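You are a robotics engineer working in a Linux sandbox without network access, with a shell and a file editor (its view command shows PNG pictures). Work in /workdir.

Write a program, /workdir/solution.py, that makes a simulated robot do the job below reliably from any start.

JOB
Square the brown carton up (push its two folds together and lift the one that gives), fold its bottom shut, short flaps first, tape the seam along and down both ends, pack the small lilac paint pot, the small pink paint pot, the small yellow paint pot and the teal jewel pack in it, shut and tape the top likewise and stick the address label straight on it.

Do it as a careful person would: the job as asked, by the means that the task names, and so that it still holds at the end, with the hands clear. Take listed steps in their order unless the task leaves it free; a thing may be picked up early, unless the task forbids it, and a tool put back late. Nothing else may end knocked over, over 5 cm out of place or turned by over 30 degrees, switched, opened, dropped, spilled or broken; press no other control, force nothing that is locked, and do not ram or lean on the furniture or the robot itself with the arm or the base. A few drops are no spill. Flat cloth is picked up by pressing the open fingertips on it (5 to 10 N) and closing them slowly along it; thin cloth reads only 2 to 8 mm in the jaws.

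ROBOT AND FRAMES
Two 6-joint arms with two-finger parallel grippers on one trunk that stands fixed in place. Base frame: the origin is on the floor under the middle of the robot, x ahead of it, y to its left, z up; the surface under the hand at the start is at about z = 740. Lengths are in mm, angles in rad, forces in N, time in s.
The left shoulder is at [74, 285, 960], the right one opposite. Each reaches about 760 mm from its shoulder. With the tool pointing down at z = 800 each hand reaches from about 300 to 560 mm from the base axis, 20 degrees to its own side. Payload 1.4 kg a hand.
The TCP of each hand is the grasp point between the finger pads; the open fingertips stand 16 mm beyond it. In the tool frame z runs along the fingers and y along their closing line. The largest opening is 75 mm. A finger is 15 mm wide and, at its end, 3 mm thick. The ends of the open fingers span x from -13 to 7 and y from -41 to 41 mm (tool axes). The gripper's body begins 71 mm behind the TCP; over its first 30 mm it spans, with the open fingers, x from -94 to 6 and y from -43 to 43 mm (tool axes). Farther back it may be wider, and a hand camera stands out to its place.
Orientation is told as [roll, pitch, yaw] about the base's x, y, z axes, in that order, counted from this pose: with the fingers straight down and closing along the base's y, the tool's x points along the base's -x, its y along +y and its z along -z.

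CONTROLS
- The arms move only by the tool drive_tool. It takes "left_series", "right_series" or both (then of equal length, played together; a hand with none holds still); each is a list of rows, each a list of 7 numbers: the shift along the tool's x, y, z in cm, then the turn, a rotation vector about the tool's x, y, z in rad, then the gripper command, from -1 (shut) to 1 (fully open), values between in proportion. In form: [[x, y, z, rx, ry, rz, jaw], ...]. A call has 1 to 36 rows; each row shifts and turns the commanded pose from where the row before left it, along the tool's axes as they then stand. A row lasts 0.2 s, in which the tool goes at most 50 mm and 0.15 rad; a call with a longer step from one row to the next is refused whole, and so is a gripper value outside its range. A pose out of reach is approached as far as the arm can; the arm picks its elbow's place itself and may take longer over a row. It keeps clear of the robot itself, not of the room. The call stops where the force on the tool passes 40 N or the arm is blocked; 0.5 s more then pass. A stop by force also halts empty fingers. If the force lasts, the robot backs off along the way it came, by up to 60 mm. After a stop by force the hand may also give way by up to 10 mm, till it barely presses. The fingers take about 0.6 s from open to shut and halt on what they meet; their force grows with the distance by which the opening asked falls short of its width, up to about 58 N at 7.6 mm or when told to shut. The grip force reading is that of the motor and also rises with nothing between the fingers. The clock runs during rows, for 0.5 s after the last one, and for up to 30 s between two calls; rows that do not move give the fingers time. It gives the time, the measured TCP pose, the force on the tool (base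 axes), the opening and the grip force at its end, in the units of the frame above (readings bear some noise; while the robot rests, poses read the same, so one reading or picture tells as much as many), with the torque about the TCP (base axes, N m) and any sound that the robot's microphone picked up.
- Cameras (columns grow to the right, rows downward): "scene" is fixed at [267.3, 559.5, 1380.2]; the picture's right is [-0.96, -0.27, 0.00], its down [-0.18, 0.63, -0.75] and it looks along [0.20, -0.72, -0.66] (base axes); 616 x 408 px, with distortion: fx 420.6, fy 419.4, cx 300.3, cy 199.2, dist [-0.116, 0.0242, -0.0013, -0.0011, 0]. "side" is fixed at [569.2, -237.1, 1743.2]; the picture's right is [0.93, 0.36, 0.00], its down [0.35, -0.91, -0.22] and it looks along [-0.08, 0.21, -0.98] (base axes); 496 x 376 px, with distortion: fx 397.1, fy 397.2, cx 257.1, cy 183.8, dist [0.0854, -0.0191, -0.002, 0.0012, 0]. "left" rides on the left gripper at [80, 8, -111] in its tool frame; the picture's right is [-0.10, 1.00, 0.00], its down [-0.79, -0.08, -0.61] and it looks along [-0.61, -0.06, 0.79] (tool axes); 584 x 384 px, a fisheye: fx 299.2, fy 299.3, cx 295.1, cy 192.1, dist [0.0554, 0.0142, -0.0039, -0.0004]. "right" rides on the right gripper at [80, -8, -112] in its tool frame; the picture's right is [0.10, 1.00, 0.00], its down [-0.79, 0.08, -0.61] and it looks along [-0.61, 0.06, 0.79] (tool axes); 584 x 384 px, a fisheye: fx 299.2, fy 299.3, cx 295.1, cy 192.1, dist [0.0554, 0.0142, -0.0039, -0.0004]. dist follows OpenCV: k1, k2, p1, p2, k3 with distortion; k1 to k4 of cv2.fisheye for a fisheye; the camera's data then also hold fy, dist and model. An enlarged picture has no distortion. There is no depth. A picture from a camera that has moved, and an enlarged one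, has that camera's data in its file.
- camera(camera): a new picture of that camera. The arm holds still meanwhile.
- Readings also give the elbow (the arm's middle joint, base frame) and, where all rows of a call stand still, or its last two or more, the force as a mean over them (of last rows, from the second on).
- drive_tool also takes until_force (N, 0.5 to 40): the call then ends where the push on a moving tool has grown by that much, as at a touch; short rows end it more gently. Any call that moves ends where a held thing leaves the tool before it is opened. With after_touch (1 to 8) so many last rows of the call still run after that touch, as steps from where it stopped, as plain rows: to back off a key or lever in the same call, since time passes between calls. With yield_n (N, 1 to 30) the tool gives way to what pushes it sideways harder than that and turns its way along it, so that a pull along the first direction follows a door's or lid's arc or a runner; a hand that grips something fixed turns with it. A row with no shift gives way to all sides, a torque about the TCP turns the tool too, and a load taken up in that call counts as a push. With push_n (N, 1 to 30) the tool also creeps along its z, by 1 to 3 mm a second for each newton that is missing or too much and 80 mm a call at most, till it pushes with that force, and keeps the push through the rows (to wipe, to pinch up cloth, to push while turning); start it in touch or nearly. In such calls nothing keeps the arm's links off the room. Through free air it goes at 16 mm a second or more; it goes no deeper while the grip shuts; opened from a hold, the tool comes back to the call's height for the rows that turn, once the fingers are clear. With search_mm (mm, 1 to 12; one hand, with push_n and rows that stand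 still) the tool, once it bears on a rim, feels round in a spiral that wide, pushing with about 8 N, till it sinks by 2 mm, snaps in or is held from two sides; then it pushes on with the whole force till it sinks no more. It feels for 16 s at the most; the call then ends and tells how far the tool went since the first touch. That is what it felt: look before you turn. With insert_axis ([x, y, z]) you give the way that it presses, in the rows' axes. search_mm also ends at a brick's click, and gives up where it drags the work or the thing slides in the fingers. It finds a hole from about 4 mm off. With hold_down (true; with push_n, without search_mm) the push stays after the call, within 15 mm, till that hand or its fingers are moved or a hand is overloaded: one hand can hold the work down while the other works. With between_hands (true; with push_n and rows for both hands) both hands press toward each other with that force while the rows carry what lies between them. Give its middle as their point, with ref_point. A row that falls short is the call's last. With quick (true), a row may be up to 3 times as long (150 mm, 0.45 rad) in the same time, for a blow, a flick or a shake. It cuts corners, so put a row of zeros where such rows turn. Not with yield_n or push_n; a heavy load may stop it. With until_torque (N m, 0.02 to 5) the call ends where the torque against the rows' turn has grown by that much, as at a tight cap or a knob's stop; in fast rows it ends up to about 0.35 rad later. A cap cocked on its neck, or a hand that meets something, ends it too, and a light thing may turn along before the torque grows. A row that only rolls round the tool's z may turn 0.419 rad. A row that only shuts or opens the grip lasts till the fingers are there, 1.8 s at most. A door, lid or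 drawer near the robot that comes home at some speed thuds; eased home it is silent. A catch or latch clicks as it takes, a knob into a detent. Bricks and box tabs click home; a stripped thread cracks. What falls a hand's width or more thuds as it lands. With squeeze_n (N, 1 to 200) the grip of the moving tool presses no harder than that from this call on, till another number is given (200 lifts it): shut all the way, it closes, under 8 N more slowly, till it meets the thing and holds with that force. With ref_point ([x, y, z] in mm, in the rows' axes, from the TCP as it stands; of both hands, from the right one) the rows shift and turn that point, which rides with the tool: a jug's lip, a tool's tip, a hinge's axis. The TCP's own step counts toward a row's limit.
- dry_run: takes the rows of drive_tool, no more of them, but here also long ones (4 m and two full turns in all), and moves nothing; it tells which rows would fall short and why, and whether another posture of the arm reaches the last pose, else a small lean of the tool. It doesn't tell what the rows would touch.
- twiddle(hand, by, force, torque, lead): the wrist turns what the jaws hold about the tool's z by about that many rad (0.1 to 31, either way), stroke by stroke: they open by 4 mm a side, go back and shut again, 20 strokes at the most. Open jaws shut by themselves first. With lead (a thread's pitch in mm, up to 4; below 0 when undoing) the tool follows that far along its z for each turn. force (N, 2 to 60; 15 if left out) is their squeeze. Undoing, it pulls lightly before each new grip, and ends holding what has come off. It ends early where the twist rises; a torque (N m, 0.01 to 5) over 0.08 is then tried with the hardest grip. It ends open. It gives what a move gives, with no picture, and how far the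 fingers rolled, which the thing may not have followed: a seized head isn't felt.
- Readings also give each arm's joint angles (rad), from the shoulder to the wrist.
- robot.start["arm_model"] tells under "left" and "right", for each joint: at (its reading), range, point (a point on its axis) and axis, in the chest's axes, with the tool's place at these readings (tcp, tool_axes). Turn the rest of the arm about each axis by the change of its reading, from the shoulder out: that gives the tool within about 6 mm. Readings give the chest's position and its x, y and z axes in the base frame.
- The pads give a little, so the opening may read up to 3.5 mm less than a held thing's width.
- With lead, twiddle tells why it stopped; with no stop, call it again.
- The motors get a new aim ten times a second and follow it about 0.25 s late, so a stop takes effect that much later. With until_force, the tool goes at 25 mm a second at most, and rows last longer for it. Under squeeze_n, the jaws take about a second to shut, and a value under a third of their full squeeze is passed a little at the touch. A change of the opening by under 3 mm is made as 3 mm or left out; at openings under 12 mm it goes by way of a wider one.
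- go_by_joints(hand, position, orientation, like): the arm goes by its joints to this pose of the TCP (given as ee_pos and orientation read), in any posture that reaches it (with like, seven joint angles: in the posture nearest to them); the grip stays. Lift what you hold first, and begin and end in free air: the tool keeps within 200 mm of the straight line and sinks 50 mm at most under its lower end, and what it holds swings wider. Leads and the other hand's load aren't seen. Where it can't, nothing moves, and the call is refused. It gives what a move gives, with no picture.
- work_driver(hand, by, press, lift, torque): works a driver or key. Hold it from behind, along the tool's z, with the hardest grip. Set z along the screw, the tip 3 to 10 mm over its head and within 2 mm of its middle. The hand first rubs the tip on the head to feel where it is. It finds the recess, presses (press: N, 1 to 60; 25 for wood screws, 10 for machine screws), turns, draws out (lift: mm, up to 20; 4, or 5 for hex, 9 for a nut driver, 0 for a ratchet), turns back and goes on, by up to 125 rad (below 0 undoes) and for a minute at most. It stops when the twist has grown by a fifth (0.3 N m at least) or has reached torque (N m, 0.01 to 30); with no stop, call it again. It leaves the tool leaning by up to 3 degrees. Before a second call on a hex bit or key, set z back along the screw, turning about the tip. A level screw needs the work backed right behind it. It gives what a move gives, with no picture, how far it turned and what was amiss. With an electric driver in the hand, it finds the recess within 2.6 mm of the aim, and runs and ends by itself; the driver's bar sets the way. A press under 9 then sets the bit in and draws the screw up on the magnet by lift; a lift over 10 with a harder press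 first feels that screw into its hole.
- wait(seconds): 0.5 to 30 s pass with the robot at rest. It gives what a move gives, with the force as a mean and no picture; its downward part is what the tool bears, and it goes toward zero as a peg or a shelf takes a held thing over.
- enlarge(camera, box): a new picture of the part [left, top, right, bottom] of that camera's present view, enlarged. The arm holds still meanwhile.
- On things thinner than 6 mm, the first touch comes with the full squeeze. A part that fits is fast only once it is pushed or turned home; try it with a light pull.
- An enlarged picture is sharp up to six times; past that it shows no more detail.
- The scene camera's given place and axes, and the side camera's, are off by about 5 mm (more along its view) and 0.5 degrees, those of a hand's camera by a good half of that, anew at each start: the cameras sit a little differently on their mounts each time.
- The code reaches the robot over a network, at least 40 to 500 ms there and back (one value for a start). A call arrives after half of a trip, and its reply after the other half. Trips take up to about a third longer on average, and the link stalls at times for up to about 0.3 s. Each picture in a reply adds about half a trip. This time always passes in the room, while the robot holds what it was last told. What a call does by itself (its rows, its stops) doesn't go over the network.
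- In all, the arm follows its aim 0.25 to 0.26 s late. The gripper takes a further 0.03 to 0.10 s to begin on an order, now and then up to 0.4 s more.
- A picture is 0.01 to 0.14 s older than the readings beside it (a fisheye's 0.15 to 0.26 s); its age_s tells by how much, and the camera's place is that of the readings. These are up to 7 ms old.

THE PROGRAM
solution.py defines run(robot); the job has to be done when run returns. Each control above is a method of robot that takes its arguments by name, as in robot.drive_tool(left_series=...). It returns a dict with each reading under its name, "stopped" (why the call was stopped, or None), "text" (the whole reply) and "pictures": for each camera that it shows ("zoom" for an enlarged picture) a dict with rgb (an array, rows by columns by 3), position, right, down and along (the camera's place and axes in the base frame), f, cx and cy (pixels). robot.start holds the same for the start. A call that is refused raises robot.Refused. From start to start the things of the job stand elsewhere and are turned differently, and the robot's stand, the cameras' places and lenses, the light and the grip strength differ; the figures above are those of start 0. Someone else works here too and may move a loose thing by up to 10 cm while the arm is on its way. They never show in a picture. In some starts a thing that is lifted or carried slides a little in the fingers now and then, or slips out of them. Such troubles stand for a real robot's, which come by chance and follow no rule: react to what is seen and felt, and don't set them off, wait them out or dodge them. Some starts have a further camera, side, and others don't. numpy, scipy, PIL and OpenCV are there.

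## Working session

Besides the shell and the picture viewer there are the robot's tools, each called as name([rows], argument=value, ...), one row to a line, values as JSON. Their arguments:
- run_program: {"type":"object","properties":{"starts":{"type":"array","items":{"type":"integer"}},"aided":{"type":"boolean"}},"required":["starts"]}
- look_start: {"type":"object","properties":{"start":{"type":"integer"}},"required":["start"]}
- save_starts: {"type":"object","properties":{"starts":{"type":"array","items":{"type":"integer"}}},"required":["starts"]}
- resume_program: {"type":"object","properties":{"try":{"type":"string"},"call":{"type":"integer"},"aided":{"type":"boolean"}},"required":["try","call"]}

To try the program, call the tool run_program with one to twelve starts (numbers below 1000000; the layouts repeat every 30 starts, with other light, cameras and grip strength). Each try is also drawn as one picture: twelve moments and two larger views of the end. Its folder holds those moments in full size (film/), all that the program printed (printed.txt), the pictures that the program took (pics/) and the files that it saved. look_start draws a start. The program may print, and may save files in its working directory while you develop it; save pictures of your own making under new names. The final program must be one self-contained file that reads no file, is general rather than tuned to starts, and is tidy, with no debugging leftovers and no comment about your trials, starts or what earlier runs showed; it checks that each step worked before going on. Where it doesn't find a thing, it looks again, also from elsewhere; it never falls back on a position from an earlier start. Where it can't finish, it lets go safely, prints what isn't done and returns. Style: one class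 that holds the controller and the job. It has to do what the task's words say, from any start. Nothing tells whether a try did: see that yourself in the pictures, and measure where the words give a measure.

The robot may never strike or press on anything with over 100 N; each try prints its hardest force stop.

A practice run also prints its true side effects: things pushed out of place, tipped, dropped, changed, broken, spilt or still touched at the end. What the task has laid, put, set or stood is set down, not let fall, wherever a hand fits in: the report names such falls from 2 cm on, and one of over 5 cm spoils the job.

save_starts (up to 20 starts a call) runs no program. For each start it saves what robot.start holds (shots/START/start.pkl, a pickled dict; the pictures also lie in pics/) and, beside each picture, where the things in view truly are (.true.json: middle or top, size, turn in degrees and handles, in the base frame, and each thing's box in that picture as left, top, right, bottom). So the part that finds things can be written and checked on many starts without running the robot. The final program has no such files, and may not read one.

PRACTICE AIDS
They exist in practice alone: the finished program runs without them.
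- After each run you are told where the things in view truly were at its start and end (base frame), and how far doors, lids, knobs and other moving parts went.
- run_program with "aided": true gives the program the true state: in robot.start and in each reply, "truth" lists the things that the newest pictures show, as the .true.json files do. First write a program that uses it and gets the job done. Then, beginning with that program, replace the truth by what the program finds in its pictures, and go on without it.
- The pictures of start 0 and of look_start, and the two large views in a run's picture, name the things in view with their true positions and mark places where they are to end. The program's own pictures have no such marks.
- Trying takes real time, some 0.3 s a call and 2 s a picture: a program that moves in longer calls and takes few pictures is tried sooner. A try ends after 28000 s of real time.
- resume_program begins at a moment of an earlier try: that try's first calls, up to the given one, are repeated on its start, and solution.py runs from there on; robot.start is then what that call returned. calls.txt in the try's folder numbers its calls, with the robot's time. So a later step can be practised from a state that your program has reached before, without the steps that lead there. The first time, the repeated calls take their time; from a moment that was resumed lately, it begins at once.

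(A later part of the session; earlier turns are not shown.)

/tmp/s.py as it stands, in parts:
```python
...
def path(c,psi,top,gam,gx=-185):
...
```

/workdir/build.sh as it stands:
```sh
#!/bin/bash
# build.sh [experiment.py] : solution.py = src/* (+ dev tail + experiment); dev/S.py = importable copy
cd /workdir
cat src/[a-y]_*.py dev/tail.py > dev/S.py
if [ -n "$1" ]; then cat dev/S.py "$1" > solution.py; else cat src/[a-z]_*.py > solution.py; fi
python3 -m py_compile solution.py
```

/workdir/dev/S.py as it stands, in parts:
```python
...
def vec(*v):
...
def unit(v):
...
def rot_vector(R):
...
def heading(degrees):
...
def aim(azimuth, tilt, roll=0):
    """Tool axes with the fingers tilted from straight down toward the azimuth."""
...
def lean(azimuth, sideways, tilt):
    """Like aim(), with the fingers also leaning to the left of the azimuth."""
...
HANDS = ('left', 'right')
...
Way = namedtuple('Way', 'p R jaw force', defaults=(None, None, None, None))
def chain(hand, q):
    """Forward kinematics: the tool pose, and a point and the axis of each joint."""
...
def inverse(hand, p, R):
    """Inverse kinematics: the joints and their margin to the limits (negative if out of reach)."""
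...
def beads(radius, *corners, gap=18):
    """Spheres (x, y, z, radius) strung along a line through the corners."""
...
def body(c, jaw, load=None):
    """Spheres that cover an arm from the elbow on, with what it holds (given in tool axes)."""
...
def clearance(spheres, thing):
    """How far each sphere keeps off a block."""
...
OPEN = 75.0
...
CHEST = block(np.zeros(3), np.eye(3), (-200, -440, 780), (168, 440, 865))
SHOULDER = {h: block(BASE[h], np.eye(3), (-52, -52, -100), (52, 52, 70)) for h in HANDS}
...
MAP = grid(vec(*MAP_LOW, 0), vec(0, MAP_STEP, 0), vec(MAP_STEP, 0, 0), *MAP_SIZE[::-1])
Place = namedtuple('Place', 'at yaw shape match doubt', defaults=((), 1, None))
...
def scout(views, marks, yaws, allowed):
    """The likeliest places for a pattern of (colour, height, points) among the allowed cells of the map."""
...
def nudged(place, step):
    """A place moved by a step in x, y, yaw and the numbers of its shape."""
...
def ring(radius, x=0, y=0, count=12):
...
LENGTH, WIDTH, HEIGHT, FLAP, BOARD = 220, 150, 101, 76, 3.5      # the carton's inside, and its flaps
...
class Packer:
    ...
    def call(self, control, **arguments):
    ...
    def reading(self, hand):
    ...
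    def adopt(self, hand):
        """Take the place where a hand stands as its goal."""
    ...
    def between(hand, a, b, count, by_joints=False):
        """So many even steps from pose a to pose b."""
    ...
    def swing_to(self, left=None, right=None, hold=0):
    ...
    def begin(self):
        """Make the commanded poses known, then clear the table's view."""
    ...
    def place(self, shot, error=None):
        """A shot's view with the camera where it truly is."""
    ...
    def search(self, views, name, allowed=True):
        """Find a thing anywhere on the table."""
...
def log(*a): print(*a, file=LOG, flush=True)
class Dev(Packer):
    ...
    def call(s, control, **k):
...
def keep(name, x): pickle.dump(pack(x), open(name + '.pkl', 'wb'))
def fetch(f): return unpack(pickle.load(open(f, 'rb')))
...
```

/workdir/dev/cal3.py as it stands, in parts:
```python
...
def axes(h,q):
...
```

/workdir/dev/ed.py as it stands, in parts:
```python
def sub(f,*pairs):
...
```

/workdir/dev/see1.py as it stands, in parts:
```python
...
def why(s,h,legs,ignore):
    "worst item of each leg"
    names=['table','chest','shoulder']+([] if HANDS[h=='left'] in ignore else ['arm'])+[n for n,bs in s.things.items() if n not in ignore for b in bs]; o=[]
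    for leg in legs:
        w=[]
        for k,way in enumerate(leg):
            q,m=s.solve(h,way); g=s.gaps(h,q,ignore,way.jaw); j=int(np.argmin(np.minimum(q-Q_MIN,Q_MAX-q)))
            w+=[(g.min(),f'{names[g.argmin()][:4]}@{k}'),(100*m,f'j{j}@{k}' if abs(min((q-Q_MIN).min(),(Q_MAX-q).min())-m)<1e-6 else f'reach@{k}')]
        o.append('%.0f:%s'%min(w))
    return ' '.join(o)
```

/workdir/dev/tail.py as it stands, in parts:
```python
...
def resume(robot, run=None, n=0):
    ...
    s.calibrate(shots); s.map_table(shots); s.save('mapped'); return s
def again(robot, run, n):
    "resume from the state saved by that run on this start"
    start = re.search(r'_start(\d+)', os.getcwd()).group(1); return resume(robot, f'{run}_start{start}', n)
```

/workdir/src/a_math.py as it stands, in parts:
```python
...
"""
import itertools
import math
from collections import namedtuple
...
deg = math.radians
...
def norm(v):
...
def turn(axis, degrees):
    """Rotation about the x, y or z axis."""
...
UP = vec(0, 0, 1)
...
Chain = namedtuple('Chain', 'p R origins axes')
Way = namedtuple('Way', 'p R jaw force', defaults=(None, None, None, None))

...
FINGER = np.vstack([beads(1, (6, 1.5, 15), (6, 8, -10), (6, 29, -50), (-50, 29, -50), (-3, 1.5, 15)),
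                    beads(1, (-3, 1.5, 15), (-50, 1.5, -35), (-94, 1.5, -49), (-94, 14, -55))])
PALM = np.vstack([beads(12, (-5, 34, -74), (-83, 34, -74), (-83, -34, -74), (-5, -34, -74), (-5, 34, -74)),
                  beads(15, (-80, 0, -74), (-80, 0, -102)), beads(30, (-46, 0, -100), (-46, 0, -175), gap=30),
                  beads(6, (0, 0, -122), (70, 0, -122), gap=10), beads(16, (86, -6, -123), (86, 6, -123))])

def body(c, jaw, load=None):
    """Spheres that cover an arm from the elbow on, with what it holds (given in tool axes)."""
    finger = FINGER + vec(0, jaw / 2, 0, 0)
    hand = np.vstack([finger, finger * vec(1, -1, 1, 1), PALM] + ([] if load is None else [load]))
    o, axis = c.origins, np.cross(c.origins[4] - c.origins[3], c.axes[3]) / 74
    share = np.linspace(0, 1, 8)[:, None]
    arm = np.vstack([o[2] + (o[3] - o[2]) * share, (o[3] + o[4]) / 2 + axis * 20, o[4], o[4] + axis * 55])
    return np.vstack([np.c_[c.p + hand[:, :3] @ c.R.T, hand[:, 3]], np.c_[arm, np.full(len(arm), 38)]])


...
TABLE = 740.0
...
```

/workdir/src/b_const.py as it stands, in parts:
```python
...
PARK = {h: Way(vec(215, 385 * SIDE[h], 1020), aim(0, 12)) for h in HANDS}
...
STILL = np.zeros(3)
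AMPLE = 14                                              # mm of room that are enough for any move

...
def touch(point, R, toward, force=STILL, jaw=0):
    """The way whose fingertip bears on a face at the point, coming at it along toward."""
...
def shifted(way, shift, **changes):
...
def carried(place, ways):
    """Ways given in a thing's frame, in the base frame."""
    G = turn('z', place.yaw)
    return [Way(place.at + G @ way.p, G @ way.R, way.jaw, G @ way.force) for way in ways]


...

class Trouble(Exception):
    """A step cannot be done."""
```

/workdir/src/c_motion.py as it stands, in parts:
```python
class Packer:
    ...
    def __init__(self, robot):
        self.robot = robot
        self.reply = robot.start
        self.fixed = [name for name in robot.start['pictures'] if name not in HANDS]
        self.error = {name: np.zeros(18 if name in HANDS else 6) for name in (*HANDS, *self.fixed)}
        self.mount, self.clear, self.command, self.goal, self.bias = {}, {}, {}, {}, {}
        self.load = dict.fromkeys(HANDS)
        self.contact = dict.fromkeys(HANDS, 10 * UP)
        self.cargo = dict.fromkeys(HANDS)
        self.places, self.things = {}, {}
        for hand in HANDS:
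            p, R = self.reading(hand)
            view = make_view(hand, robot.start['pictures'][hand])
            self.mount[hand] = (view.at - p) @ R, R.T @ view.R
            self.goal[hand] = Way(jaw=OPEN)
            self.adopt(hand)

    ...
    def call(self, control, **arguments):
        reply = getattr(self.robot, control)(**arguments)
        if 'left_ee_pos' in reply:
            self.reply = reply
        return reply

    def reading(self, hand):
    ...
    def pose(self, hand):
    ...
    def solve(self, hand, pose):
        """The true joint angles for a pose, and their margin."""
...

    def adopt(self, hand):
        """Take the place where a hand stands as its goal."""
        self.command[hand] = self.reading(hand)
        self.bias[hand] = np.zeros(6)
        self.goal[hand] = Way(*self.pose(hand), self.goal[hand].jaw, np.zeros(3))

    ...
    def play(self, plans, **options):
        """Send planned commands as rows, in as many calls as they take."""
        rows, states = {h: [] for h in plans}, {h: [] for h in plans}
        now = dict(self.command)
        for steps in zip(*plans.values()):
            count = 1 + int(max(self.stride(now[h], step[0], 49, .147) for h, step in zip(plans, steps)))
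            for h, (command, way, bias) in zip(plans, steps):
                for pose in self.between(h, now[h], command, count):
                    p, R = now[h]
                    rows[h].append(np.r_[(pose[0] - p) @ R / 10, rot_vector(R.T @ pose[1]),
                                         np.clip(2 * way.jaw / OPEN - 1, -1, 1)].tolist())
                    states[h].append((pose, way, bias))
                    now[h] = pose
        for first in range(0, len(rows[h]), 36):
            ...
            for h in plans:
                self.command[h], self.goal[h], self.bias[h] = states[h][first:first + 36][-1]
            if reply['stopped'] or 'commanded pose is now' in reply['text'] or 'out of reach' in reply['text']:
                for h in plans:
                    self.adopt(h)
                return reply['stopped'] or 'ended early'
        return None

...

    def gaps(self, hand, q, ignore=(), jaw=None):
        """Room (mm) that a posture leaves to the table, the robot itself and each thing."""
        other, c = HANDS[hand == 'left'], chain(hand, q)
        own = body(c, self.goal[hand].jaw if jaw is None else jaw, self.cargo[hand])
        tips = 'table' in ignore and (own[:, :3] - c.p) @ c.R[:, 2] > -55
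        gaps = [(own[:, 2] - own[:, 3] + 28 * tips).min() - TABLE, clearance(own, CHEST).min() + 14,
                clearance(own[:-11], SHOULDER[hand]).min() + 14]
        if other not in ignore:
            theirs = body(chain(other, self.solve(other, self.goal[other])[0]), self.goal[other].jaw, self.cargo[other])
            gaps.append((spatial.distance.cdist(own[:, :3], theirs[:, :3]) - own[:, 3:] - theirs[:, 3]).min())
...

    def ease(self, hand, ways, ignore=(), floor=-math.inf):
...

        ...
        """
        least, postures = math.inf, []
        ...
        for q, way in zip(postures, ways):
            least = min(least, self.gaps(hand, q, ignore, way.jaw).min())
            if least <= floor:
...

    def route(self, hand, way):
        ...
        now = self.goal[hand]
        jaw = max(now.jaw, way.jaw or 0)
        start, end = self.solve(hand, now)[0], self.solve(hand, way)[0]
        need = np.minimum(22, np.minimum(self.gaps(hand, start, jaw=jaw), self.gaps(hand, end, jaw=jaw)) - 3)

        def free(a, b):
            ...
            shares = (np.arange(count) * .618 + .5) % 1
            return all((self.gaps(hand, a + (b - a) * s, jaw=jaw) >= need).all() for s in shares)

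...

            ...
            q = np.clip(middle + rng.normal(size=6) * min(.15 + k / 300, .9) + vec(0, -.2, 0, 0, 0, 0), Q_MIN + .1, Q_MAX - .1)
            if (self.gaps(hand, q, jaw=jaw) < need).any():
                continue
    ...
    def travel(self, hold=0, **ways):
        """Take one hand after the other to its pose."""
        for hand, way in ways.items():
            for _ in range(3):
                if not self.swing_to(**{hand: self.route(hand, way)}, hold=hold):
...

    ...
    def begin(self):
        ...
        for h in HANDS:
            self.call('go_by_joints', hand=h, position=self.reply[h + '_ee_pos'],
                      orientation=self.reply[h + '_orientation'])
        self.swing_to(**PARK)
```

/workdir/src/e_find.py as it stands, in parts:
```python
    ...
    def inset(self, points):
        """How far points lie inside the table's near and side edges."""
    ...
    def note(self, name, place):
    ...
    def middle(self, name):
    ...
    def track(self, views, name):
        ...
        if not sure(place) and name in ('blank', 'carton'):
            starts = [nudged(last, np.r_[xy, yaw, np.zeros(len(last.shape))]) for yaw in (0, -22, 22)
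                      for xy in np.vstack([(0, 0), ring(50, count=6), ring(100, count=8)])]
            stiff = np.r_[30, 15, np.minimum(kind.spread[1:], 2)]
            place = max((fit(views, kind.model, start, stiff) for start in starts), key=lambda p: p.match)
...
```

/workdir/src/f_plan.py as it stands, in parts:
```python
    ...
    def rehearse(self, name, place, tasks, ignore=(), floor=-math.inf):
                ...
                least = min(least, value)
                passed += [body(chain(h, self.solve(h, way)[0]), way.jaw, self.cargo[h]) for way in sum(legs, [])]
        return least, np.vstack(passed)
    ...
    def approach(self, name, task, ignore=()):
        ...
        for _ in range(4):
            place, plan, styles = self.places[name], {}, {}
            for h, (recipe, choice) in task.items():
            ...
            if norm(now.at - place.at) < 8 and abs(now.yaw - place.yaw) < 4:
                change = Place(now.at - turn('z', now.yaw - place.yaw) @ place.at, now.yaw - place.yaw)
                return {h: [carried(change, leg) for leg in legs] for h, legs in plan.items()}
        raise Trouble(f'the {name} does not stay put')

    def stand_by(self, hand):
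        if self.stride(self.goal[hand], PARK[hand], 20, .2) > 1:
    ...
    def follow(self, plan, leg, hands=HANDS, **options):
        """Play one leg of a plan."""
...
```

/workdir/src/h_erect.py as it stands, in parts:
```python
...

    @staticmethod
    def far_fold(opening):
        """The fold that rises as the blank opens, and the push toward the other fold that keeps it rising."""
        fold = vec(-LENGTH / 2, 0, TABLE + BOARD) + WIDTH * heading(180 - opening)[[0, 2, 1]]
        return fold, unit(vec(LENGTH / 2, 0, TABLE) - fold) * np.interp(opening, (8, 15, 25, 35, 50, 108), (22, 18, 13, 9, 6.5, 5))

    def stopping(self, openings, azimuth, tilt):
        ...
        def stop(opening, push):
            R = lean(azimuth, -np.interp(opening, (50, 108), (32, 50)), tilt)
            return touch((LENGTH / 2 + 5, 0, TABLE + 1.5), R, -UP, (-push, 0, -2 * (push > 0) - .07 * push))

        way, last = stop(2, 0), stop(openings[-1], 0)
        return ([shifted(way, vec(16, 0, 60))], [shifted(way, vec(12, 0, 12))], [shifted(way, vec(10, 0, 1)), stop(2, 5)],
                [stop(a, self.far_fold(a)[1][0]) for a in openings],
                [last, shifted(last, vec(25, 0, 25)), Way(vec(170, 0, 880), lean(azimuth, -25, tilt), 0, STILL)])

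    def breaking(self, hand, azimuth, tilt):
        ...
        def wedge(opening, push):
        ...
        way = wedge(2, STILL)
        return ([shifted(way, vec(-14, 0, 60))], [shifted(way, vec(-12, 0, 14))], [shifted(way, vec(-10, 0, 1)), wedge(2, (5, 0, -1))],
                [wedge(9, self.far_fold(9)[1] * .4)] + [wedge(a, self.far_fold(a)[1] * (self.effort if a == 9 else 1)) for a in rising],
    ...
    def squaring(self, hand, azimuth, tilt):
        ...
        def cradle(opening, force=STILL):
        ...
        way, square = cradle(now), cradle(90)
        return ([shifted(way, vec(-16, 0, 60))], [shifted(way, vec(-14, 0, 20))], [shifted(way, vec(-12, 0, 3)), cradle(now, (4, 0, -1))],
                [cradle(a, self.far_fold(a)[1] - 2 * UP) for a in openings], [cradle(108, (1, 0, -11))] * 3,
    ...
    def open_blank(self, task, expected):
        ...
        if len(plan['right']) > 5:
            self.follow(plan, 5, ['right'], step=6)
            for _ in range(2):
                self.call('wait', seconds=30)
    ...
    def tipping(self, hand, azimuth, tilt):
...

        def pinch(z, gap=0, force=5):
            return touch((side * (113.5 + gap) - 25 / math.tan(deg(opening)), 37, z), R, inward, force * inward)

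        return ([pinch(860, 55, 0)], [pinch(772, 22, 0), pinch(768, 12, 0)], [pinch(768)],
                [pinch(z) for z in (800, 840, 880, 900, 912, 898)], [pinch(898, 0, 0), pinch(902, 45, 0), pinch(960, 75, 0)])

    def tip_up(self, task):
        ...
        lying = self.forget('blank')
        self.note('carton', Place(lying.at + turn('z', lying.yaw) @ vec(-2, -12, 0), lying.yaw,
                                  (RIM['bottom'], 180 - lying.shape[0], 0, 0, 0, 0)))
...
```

```bash
cd /workdir; cat > x/probe2.py <<'E'
def rows_for(s,h,poses):
    p,R=s.command[h]; out=[]
    for q,Q in poses:
        out.append(np.r_[(q-p)@R/10,rot_vector(R.T@Q),np.clip(2*s.goal[h].jaw/OPEN-1,-1,1)].tolist()); p,R=q,Q
    return out
def run(robot):
    s=Dev(robot); s.begin(); s.verbose=False
    s.swing_to(left=Way(vec(400,250,900),aim(0,20),0),hold=2)
    a=s.reading('left')[0]; p,R=s.command['left']
    go=[(p+vec(-25,0,-12)*k,R) for k in range(1,8)]
    r=s.call('drive_tool',left_series=rows_for(s,'left',go+go[-2::-1]+[(p,R)]*3)); log('same call',a,s.reading('left')[0])
    s.call('go_by_joints',hand='left',position=list(a),orientation=s.reply['left_orientation']); s.command['left']=p,R=s.reading('left'); a=p
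    go=[(p+vec(-25,0,-12)*k,R) for k in range(1,8)]
    r=s.call('drive_tool',left_series=rows_for(s,'left',go)); log('in',go[-1][0],s.reading('left')[0]); s.command['left']=go[-1]
    r=s.call('drive_tool',left_series=rows_for(s,'left',go[-2::-1]+[(p,R)]*3)); log('next call',a,s.reading('left')[0])
    s.call('go_by_joints',hand='left',position=list(a),orientation=s.reply['left_orientation']); s.adopt('left')
    rng=np.random.default_rng(0); out=[]
    def trial(h,start,end,R,kind):
        if inverse(h,start,R)[1]<.1: return
        poses=s.between(h,s.command[h],(start,R),6,True)+[(start+(end-start)*k/28,R) for k in range(1,29)]
        try: t=s.call('dry_run',**{h+'_series':rows_for(s,h,poses)})['text']
        except Exception as e: t=repr(e)
        out.append((kind,h,poses,t,s.command[HANDS[h=='left']]))
    for i in range(130):
        y,z=rng.uniform(0,420),rng.uniform(770,1050)
        trial('left',vec(430,y,z),vec(150,y,z),lean(rng.uniform(-70,50),rng.uniform(-45,45),rng.uniform(0,70)),'body')
    for az,tilt in((60,20),(94,84),(30,50)):
        s.swing_to(left=Way(vec(300,330,1000),aim(0,20),0)); s.swing_to(right=Way(vec(410,0,930),aim(az,tilt),0))
        for i in range(30):
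            e=vec(410,0,930)+rng.uniform(-60,60,3)
            trial('left',e+heading(rng.uniform(70,130))*280,e,lean(rng.uniform(-90,10),rng.uniform(-30,30),rng.uniform(0,85)),'arm')
    keep('probe',out)
E
./build.sh x/probe2.py; echo ok
```

```text
ok
```

run_program(starts=[24])

```text
start 24: the program ran to its end; ended at 43 s after 208 calls; force stops 0; side effects: none; picture: runs/066_start24/film.png
truly, at the start (base frame, mm): brown carton middle [411.0, 33.0, 742.0], turned -72.0 degrees; small lilac paint pot middle [312.0, -321.0, 759.0], turned 157.0 degrees; brown carton inside top [368.0, 19.0, 818.0], turned -72.0 degrees; small pink paint pot middle [469.0, -315.0, 759.0], turned -79.0 degrees; small yellow paint pot middle [297.0, -185.0, 759.0], turned -104.0 degrees; teal jewel pack middle [377.0, -411.0, 753.0], turned 26.0 degrees; address label middle [601.0, -312.0, 815.0], turned -96.0 degrees; brown carton left bottom flap middle [319.0, 39.0, 748.0], turned to 0.0 degrees (shut 90.0, open 0.0); brown carton front bottom flap middle [326.0, 5.0, 742.0], turned to 0.0 degrees (shut 90.0, open 0.0); brown carton left wall middle [400.0, 66.0, 748.0], turned to 2.0 degrees (shut 90.0, open 0.0); brown carton back bottom flap middle [374.0, -138.0, 751.0], turned to 0.0 degrees (shut 90.0, open 0.0); brown carton right bottom flap middle [388.0, -170.0, 744.0], turned to -0.0 degrees (shut 90.0, open 0.0); brown carton back wall middle [458.0, -110.0, 751.0], turned to 178.0 degrees (shut 90.0, open 0.0); brown carton left top flap middle [480.0, 93.0, 748.0], turned to 0.0 degrees (shut 90.0, open 0.0); brown carton front top flap middle [495.0, 61.0, 742.0], turned to 0.0 degrees (shut 90.0, open 0.0); label feeder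 middle [627.0, -314.0, 777.0], turned -96.0 degrees
truly, at the end (base frame, mm): brown carton middle [411.0, 33.0, 742.0], turned -72.0 degrees; small lilac paint pot middle [312.0, -321.0, 759.0], turned 157.0 degrees; brown carton inside top [368.0, 19.0, 818.0], turned -72.0 degrees; small pink paint pot middle [469.0, -315.0, 759.0], turned -79.0 degrees; small yellow paint pot middle [297.0, -185.0, 759.0], turned -104.0 degrees; teal jewel pack middle [377.0, -411.0, 753.0], turned 26.0 degrees; address label middle [601.0, -312.0, 815.0], turned -96.0 degrees; brown carton left wall middle [400.0, 66.0, 748.0], turned to 2.0 degrees (shut 90.0, open 0.0); brown carton front bottom flap middle [326.0, 5.0, 742.0], turned to 0.0 degrees (shut 90.0, open 0.0); brown carton left bottom flap middle [319.0, 39.0, 748.0], turned to 0.0 degrees (shut 90.0, open 0.0); brown carton back wall middle [458.0, -110.0, 751.0], turned to 178.0 degrees (shut 90.0, open 0.0); brown carton front top flap middle [495.0, 61.0, 742.0], turned to 0.0 degrees (shut 90.0, open 0.0); brown carton left top flap middle [480.0, 93.0, 748.0], turned to 0.0 degrees (shut 90.0, open 0.0); brown carton back bottom flap middle [374.0, -138.0, 751.0], turned to 0.0 degrees (shut 90.0, open 0.0); brown carton back top flap middle [542.0, -82.0, 751.0], turned to 0.0 degrees (shut 90.0, open 0.0); red tape gun middle [492.0, 321.0, 769.0], turned 6.0 degrees
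truly, parts that move: brown carton left bottom flap turns from 90 (shut) to 0 (open) degrees: 0 at the start, 0 to 0 on the way, 0 at the end; brown carton front bottom flap turns from 90 (shut) to 0 (open) degrees: 0 at the start, 0 to 0 on the way, 0 at the end; brown carton left wall turns from 90 (shut) to 0 (open) degrees: 2 at the start, 2 to 2 on the way, 2 at the end; brown carton back bottom flap turns from 90 (shut) to 0 (open) degrees: 0 at the start, 0 to 0 on the way, 0 at the end; brown carton right bottom flap turns from 90 (shut) to 0 (open) degrees: -0 at the start, -0 to -0 on the way, -0 at the end; brown carton back wall turns from 90 (shut) to 0 (open) degrees: 178 at the start, 178 to 178 on the way, 178 at the end; brown carton left top flap turns from 90 (shut) to 0 (open) degrees: 0 at the start, 0 to 0 on the way, 0 at the end; brown carton front top flap turns from 90 (shut) to 0 (open) degrees: 0 at the start, 0 to 0 on the way, 0 at the end
```

```bash
cd /workdir; cut -c1-330 runs/066_start24/log.txt | head -8; cat > dev/t.py <<'E'
from see1 import *
o=fetch('/workdir/runs/066_start24/probe.pkl'); print(len(o))
for x in o[:3]+o[-2:]: print(x[3][:420]); print()
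E
cd v; python3 ../dev/t.py
```

```text
#5 note: None left hand out of reach, approached as far as the arm can: row 7 (row 7: the arm would meet the robot's body; short by 7.0 mm and 0.0 rad)
same call [399.4 249.8 898. ] [228.8 249.6 814. ]
#7 note: None left hand out of reach, approached as far as the arm can: row 7 (row 7: the arm would meet the robot's body; short by 20.0 mm and 0.0 rad)
in [230.7 248.2 816.5] [237.3 252.  831.9]
next call [405.7 248.2 900.5] [414.8 246.5 907.3]
193
left hand would fall short: row 26, 27, 28, 29, 30, 31, 32, 33, 34 (row 26: the arm would meet the robot's body; short by 9.0 mm and 0.0 rad; no clear posture reaches the last pose from here)

left hand would fall short: row 26, 27, 28, 29, 30, 31, 32, 33, 34 (row 26: the arm would meet the robot's body; short by 13.0 mm and 0.0 rad; no clear posture reaches the last pose from here; it does with the tool turned by [-0.262, 0.332, -0.314] rad about the base axes)

left hand would fall short: row 11, 12, 13, 14, 15, 16, 17, 18, 19, 20, 21, 22, 23, 24, 25, 26, 27, 28, 29, 30, 31, 32, 33, 34 (row 11: joint 4 at its end (1 is at the shoulder); short by 12.0 mm and 0.017 rad; no clear posture reaches the last pose from here)

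every row is in reach

left hand would fall short: row 32, 33, 34 (row 32: the arm would meet the other arm; short by 8.0 mm and 0.0 rad; no clear posture reaches the last pose from here; it does with the tool turned by [-0.122, -0.209, -0.07] rad about the base axes)
```

```bash
cd /workdir; cat > dev/t.py <<'E'
from see1 import *
o=fetch('/workdir/runs/066_start24/probe.pkl'); rows=[]; arm=[]
for kind,h,poses,t,other in o:
    m=re.search(r"row (\d+): the arm would meet (the robot's body|the other arm); short by ([\d.]+)",t)
    if not m or int(m[1])<8: continue
    k=int(m[1])-1; a,b=poses[k-1],poses[k]; p=b[0]-unit(b[0]-a[0])*float(m[3]); q=inverse(h,p,b[1])[0]; c=chain(h,q); bd=body(c,0)
    loc=lambda j:((bd[j,:3]-p)@b[1]).round().astype(int).tolist()
    if 'body' in m[2]:
        g=clearance(bd,CHEST); g2=clearance(bd[:-11],SHOULDER[h]); up=beads(0,c.origins[1],c.origins[2])[:,:3]; g3=(spatial.distance.cdist(bd[:-11,:3],up)-bd[:-11,3:]).min(1)
        j=g.argmin(); rows.append((round(g.min()),loc(j),bd[j].round().astype(int).tolist(),round(g2.min()),round(g3.min())))
    else:
        th=body(chain('right',inverse('right',*other)[0]),0); D=spatial.distance.cdist(bd[:,:3],th[:,:3])-bd[:,3:]-th[:,3]; i,j=np.unravel_index(D.argmin(),D.shape)
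        arm.append((round(D.min()),loc(i),((th[j,:3]-other[0])@other[1]).round().astype(int).tolist()))
for r in sorted(rows)[::2]: print(*r)
print()
for r in sorted(arm)[::2]: print(*r)
E
cd v; python3 ../dev/t.py
```

```text
-19 [86, -6, -123] [165, 376, 818, 16] 43 86
-14 [86, -6, -123] [170, 361, 857, 16] 43 133
-11 [86, -6, -123] [171, 381, 869, 16] 50 120
-11 [86, 6, -123] [173, 25, 829, 16] 211 244
-10 [86, -6, -123] [174, 196, 855, 16] 61 151
-10 [86, 6, -123] [174, 186, 863, 16] 71 108
-9 [86, 6, -123] [175, -16, 836, 16] 256 266
-9 [86, 6, -123] [175, 182, 788, 16] 64 121
-7 [6, 29, -50] [162, 170, 856, 1] 62 118
-7 [86, 6, -123] [177, -14, 822, 16] 220 245
-7 [86, 6, -123] [177, 152, 799, 16] 114 182
-6 [6, 15, -23] [163, 195, 860, 1] 72 137
-5 [6, -8, -10] [164, 135, 857, 1] 69 124
-5 [86, 6, -123] [179, 299, 810, 16] 68 157
-2 [6, 22, -37] [167, 296, 856, 1] -3 61
10 [-5, 34, -74] [190, 374, 869, 12] -13 61
12 [86, -6, -123] [112, 367, 893, 16] -1 55
15 [6, -5, 3] [183, 176, 871, 1] -24 44
21 [86, -6, -123] [102, 278, 902, 16] -26 50
26 [6, -1, 15] [183, 155, 887, 1] -13 49
28 [6, -15, -23] [185, 293, 888, 1] -15 53
31 [86, 6, -123] [117, 315, 912, 16] -17 37
34 [86, 6, -123] [117, 157, 915, 16] -29 53
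39 [86, 6, -123] [97, 352, 920, 16] -27 33
45 [86, 6, -123] [122, 260, 926, 16] -6 49
52 [6, 1, 15] [173, 116, 918, 1] 0 48
56 [6, -1, 15] [207, 356, 906, 1] -7 50
66 [6, 2, 15] [203, 227, 922, 1] -2 53
78 [86, -6, -123] [121, 229, 959, 16] -3 50
83 [86, -6, -123] [25, 130, 964, 16] 94 128
87 [6, 2, 15] [204, 220, 945, 1] -1 52
92 [86, -6, -123] [126, 317, 973, 16] -4 39
134 [86, 6, -123] [118, 293, 1015, 16] -14 53

-34 [-52, -34, -74] [-46, 0, -100]
-20 [-80, 0, -74] [-46, 0, -100]
-18 [-83, -34, -74] [-67, 34, -74]
-13 [-94, -14, -55] [-46, 0, -100]
-11 [-93, 24, -166] [-83, 34, -74]
-9 [-80, 0, -74] [-38, -1, -22]
-7 [-96, 19, -166] [-83, 34, -74]
-7 [-36, -34, -74] [6, 22, -37]
-5 [-99, -7, -166] [-94, 2, -49]
-5 [-94, -2, -49] [-46, 0, -100]
-5 [-90, -30, -166] [-98, 9, -166]
-1 [-44, 0, -166] [-83, 34, -74]
1 [-46, 0, -125] [-94, -1, -49]
2 [-83, -34, -74] [-94, -1, -49]
6 [-44, 0, -166] [-96, -17, -166]
7 [-52, -34, -74] [-79, 2, -44]
22 [-58, 23, -235] [-96, -17, -166]
```

```bash
cd /workdir
cat > /tmp/e.py <<'E'
import sys; sys.path.insert(0,'dev')
from ed import sub
sub('src/a_math.py',
("Way = namedtuple('Way', 'p R jaw force', defaults=(None, None, None, None))","Way = namedtuple('Way', 'p R jaw force cargo', defaults=[None] * 5)"),
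('''def body(c, jaw, load=None):
    """Spheres that cover an arm from the elbow on, with what it holds (given in tool axes)."""
    finger = FINGER + vec(0, jaw / 2, 0, 0)
    hand = np.vstack([finger, finger * vec(1, -1, 1, 1), PALM] + ([] if load is None else [load]))
''','''def gripper(jaw, cargo=None):
    """Spheres that cover a hand with what it holds, in tool axes."""
    finger = FINGER + vec(0, jaw / 2, 0, 0)
    return np.vstack([finger, finger * vec(1, -1, 1, 1), PALM] + ([] if cargo is None else [cargo]))


def body(c, jaw, cargo=None):
    """Spheres that cover an arm from the elbow on."""
    hand = gripper(jaw, cargo)
'''))
sub('src/b_const.py',
("return [Way(place.at + G @ way.p, G @ way.R, way.jaw, G @ way.force) for way in ways]","return [way._replace(p=place.at + G @ way.p, R=G @ way.R, force=G @ way.force) for way in ways]"),
('''class Trouble(''','''def hinged(inward, angle):
    """For a flap folded inward by an angle: the direction from its hinge to its edge, and that of folding on."""
    sin, cos = math.sin(deg(angle)), math.cos(deg(angle))
    return inward * sin + UP * cos, inward * cos - UP * sin


def beside(R, out):
    """Whether a shut hand with its fingertip on a wall keeps clear of that wall."""
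    spheres = gripper(0)
    points = (spheres[:, :3] - 16 * UP) @ R.T
    return (points @ out - spheres[:, 3] + 7 > .12 * norm(points)).all()


class Trouble('''))
sub('src/c_motion.py',
("        self.places, self.things = {}, {}\n","        self.places, self.things, self.heard = {}, {}, ''\n"),
("            self.reply = reply\n        return reply","            self.reply = reply\n            self.heard += ''.join(line for line in reply['text'].splitlines() if line.startswith('heard'))\n        return reply"),
('''    def adopt(self, hand):
        """Take the place where a hand stands as its goal."""
        self.command[hand] = self.reading(hand)
''','''    def adopt(self, hand, known=True):
        """Take the place where a hand stands as its goal; unless it is known to be so, command it first."""
        self.command[hand] = self.reading(hand)
        if not known:
            with contextlib.suppress(self.robot.Refused):
                self.call('go_by_joints', hand=hand, position=self.reply[hand + '_ee_pos'],
                          orientation=self.reply[hand + '_orientation'])
'''),
('''            if reply['stopped'] or 'commanded pose is now' in reply['text'] or 'out of reach' in reply['text']:
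                for h in plans:
                    self.adopt(h)
''','''            known = 'commanded pose is now' in reply['text']
            if reply['stopped'] or known or 'out of reach' in reply['text']:
                for h in plans:
                    self.adopt(h, known)
'''),
('''    def gaps(self, hand, q, ignore=(), jaw=None):
        """Room (mm) that a posture leaves to the table, the robot itself and each thing."""
        other, c = HANDS[hand == 'left'], chain(hand, q)
        own = body(c, self.goal[hand].jaw if jaw is None else jaw, self.cargo[hand])
''','''    def spheres(self, hand, c, way):
        return body(c, self.goal[hand].jaw if way.jaw is None else way.jaw, self.cargo[hand] if way.cargo is None else way.cargo)

    def gaps(self, hand, q, way, ignore=()):
        """Room (mm) that a posture leaves to the table, the robot itself and each thing."""
        other, c = HANDS[hand == 'left'], chain(hand, q)
        own = self.spheres(hand, c, way)
'''),
("clearance(own, CHEST).min() + 14,","clearance(own, CHEST).min() + 5,"),
("theirs = body(chain(other, self.solve(other, self.goal[other])[0]), self.goal[other].jaw, self.cargo[other])","theirs = self.spheres(other, chain(other, self.solve(other, self.goal[other])[0]), Way())"),
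("self.gaps(hand, q, ignore, way.jaw).min()","self.gaps(hand, q, way, ignore).min()"),
("        jaw = max(now.jaw, way.jaw or 0)\n","        wide = Way(jaw=max(now.jaw, way.jaw or 0))\n"),
("self.gaps(hand, start, jaw=jaw), self.gaps(hand, end, jaw=jaw)","self.gaps(hand, start, wide), self.gaps(hand, end, wide)"),
("self.gaps(hand, a + (b - a) * s, jaw=jaw)","self.gaps(hand, a + (b - a) * s, wide)"),
("self.gaps(hand, q, jaw=jaw)","self.gaps(hand, q, wide)"),
('''        """Take one hand after the other to its pose."""
        for hand, way in ways.items():
''','''        """Take one hand after the other to its pose, first the one whose pose is freer of the other arm."""
        for hand, way in sorted(ways.items(), key=lambda item: -self.gaps(item[0], self.solve(*item)[0], item[1])[3]):
'''),
('''            self.call('go_by_joints', hand=h, position=self.reply[h + '_ee_pos'],
                      orientation=self.reply[h + '_orientation'])
        self.swing_to(**PARK)''','''            self.adopt(h, False)
        self.swing_to(**PARK)'''))
sub('src/a_math.py',("import itertools\n","import contextlib\nimport itertools\n"))
sub('src/f_plan.py',
("passed += [body(chain(h, self.solve(h, way)[0]), way.jaw, self.cargo[h]) for way in sum(legs, [])]","passed += [self.spheres(h, chain(h, self.solve(h, way)[0]), way) for way in sum(legs, [])]"),
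('''                change = Place(now.at - turn('z', now.yaw - place.yaw) @ place.at, now.yaw - place.yaw)
                return {h: [carried(change, leg) for leg in legs] for h, legs in plan.items()}
''','''                return self.moved_along(plan, place, now)
'''),
("place, plan, styles = self.places[name], {}, {}","place, plan = self.places[name], {}"),
('''    def stand_by(''','''    @staticmethod
    def moved_along(plan, old, new):
        change = Place(new.at - turn('z', new.yaw - old.yaw) @ old.at, new.yaw - old.yaw)
        return {h: [carried(change, leg) for leg in legs] for h, legs in plan.items()}

    def stand_by('''))
sub('src/e_find.py',
('''            starts = [nudged(last, np.r_[xy, yaw, np.zeros(len(last.shape))]) for yaw in (0, -22, 22)
                      for xy in np.vstack([(0, 0), ring(50, count=6), ring(100, count=8)])]
''','''            lump = [('brown', TABLE + 12 + (self.middle(name)[2] - TABLE) * .8, np.vstack([ring(35), ring(75)]))]
            peak = next(scout(views, lump, [0], (self.inset(MAP) > 0) & (norm(MAP - last.at) < 280))).at - self.middle(name)
            starts = [nudged(last, np.r_[xy, yaw, np.zeros(len(last.shape))]) for yaw in (0, -20, 20, -40, 40)
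                      for xy in np.vstack([(0, 0), peak[:2], peak[:2] + ring(45, count=6)])]
'''))
sub('src/h_erect.py',
("fold = vec(-LENGTH / 2, 0, TABLE + BOARD)","fold = vec(SLACK - LENGTH / 2, 0, TABLE + BOARD)"),
("unit(vec(LENGTH / 2, 0, TABLE) - fold)","unit(vec(SLACK + LENGTH / 2, 0, TABLE) - fold)"),
("touch((LENGTH / 2 + 5, 0, TABLE + 1.5), R, -UP, (-push, 0, -2 * (push > 0) - .07 * push))","touch((SLACK + LENGTH / 2 + 5, 0, TABLE + 1.5), R, -UP, (-push, 0, -2 - .07 * push))"),
('''        way, last = stop(2, 0), stop(openings[-1], 0)
        return ([shifted(way, vec(16, 0, 60))], [shifted(way, vec(12, 0, 12))], [shifted(way, vec(10, 0, 1)), stop(2, 5)],
                [stop(a, self.far_fold(a)[1][0]) for a in openings],
                [last, shifted(last, vec(25, 0, 25)), Way(vec(170, 0, 880), lean(azimuth, -25, tilt), 0, STILL)])
''','''        way, last = (stop(a, 0)._replace(force=STILL) for a in (2, openings[-1]))
        return ([shifted(way, vec(8, 0, 60))], [shifted(way, vec(1, 0, 14))], [stop(2, 0), stop(2, 0), stop(2, 4)],
                [stop(a, self.far_fold(a)[1][0]) for a in openings],
                [last, shifted(last, vec(12, 0, 20)), shifted(last, vec(50, 0, 65))])
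'''),
("return ([shifted(way, vec(-14, 0, 60))], [shifted(way, vec(-12, 0, 14))], [shifted(way, vec(-10, 0, 1)), wedge(2, (5, 0, -1))],",
 "return ([shifted(way, vec(-22, 0, 60))], [shifted(way, vec(-20, 0, 14))],\n                [shifted(way, vec(-18, 0, 1)), wedge(2, (1, 0, -1)), wedge(2, (5, 0, -1))],"),
("return ([shifted(way, vec(-16, 0, 60))], [shifted(way, vec(-14, 0, 20))], [shifted(way, vec(-12, 0, 3)), cradle(now, (4, 0, -1))],",
 "return ([shifted(way, vec(-24, 0, 60))], [shifted(way, vec(-22, 0, 20))],\n                [shifted(way, vec(-20, 0, 3)), cradle(now, (1, 0, -1)), cradle(now, (4, 0, -1))],"),
('''            self.follow(plan, 5, ['right'], step=6)
''','''            self.note('blank', self.places['blank']._replace(shape=(108,)))
            self.stand_by('left')
            self.follow(plan, 5, ['right'], step=6)
'''),
('''        def pinch(z, gap=0, force=5):
            return touch((side * (113.5 + gap) - 25 / math.tan(deg(opening)), 37, z), R, inward, force * inward)

        return ([pinch(860, 55, 0)], [pinch(772, 22, 0), pinch(768, 12, 0)], [pinch(768)],
                [pinch(z) for z in (800, 840, 880, 900, 912, 898)], [pinch(898, 0, 0), pinch(902, 45, 0), pinch(960, 75, 0)])
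''','''        def pinch(y, z, gap=0, force=5):
            return touch((side * (113.5 + gap) - 25 / math.tan(deg(opening)), y, z), R, inward, force * inward)

        rising = (37, 800), (37, 840), (37, 880), (37, 900), (15, 903), (-10, 904), (-35, 901)
        return ([pinch(37, 860, 55, 0)], [pinch(37, 772, 22, 0), pinch(37, 768, 12, 0)], [pinch(37, 768)],
                [pinch(*point) for point in rising], [pinch(-35, 901, 0, 0), pinch(-35, 905, 45, 0)])
'''),
("vec(-2, -12, 0)","vec(-2, -85, 0)"))
sub('src/b_const.py',("AMPLE = 14 ","SLACK = 8                                               # by which the blank slides up to the left fingertip\nAMPLE = 14 "))
sub('dev/see1.py',("s.gaps(h,q,ignore,way.jaw)","s.gaps(h,q,way,ignore)"))
sub('dev/tail.py',
("""def again(robot, run, n):
    "resume from the state saved by that run on this start"
    start = re.search(r'_start(\\d+)', os.getcwd()).group(1); return resume(robot, f'{run}_start{start}', n)""",
"""def again(robot):
    "resume from the newest state saved on this start at this moment"
    import glob
    start = re.search(r'_start(\\d+)', os.getcwd()).group(1)
    for f in sorted(glob.glob(f'/workdir/runs/*_start{start}/log.txt'), reverse=True):
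        for n, t in re.findall(r'== saved .* at call (\\d+) t ([\\d.]+)', open(f).read()):
            if abs(float(t) - robot.start['t']) < .15:
                s = resume(robot, f.split('/')[-2], int(n)); s.__dict__.setdefault('heard', ''); s.depth = 0; log('resumed', f, n)
                return s
    raise RuntimeError(f'no state at t {robot.start["t"]}')"""))
E
python3 /tmp/e.py; cat dev/ed.py; cat build.sh; grep -n "Refused" dev/mock.py dev/see1.py | head
```

```text
def sub(f,*pairs):
    f='/workdir/'+f; s=open(f).read()
    for a,b in pairs:
        assert s.count(a)==1,(f,a,s.count(a)); s=s.replace(a,b)
    open(f,'w').write(s)
#!/bin/bash
# build.sh [experiment.py] : solution.py = src/* (+ dev tail + experiment); dev/S.py = importable copy
cd /workdir
cat src/[a-y]_*.py dev/tail.py > dev/S.py
if [ -n "$1" ]; then cat dev/S.py "$1" > solution.py; else cat src/[a-z]_*.py > solution.py; fi
python3 -m py_compile solution.py
```

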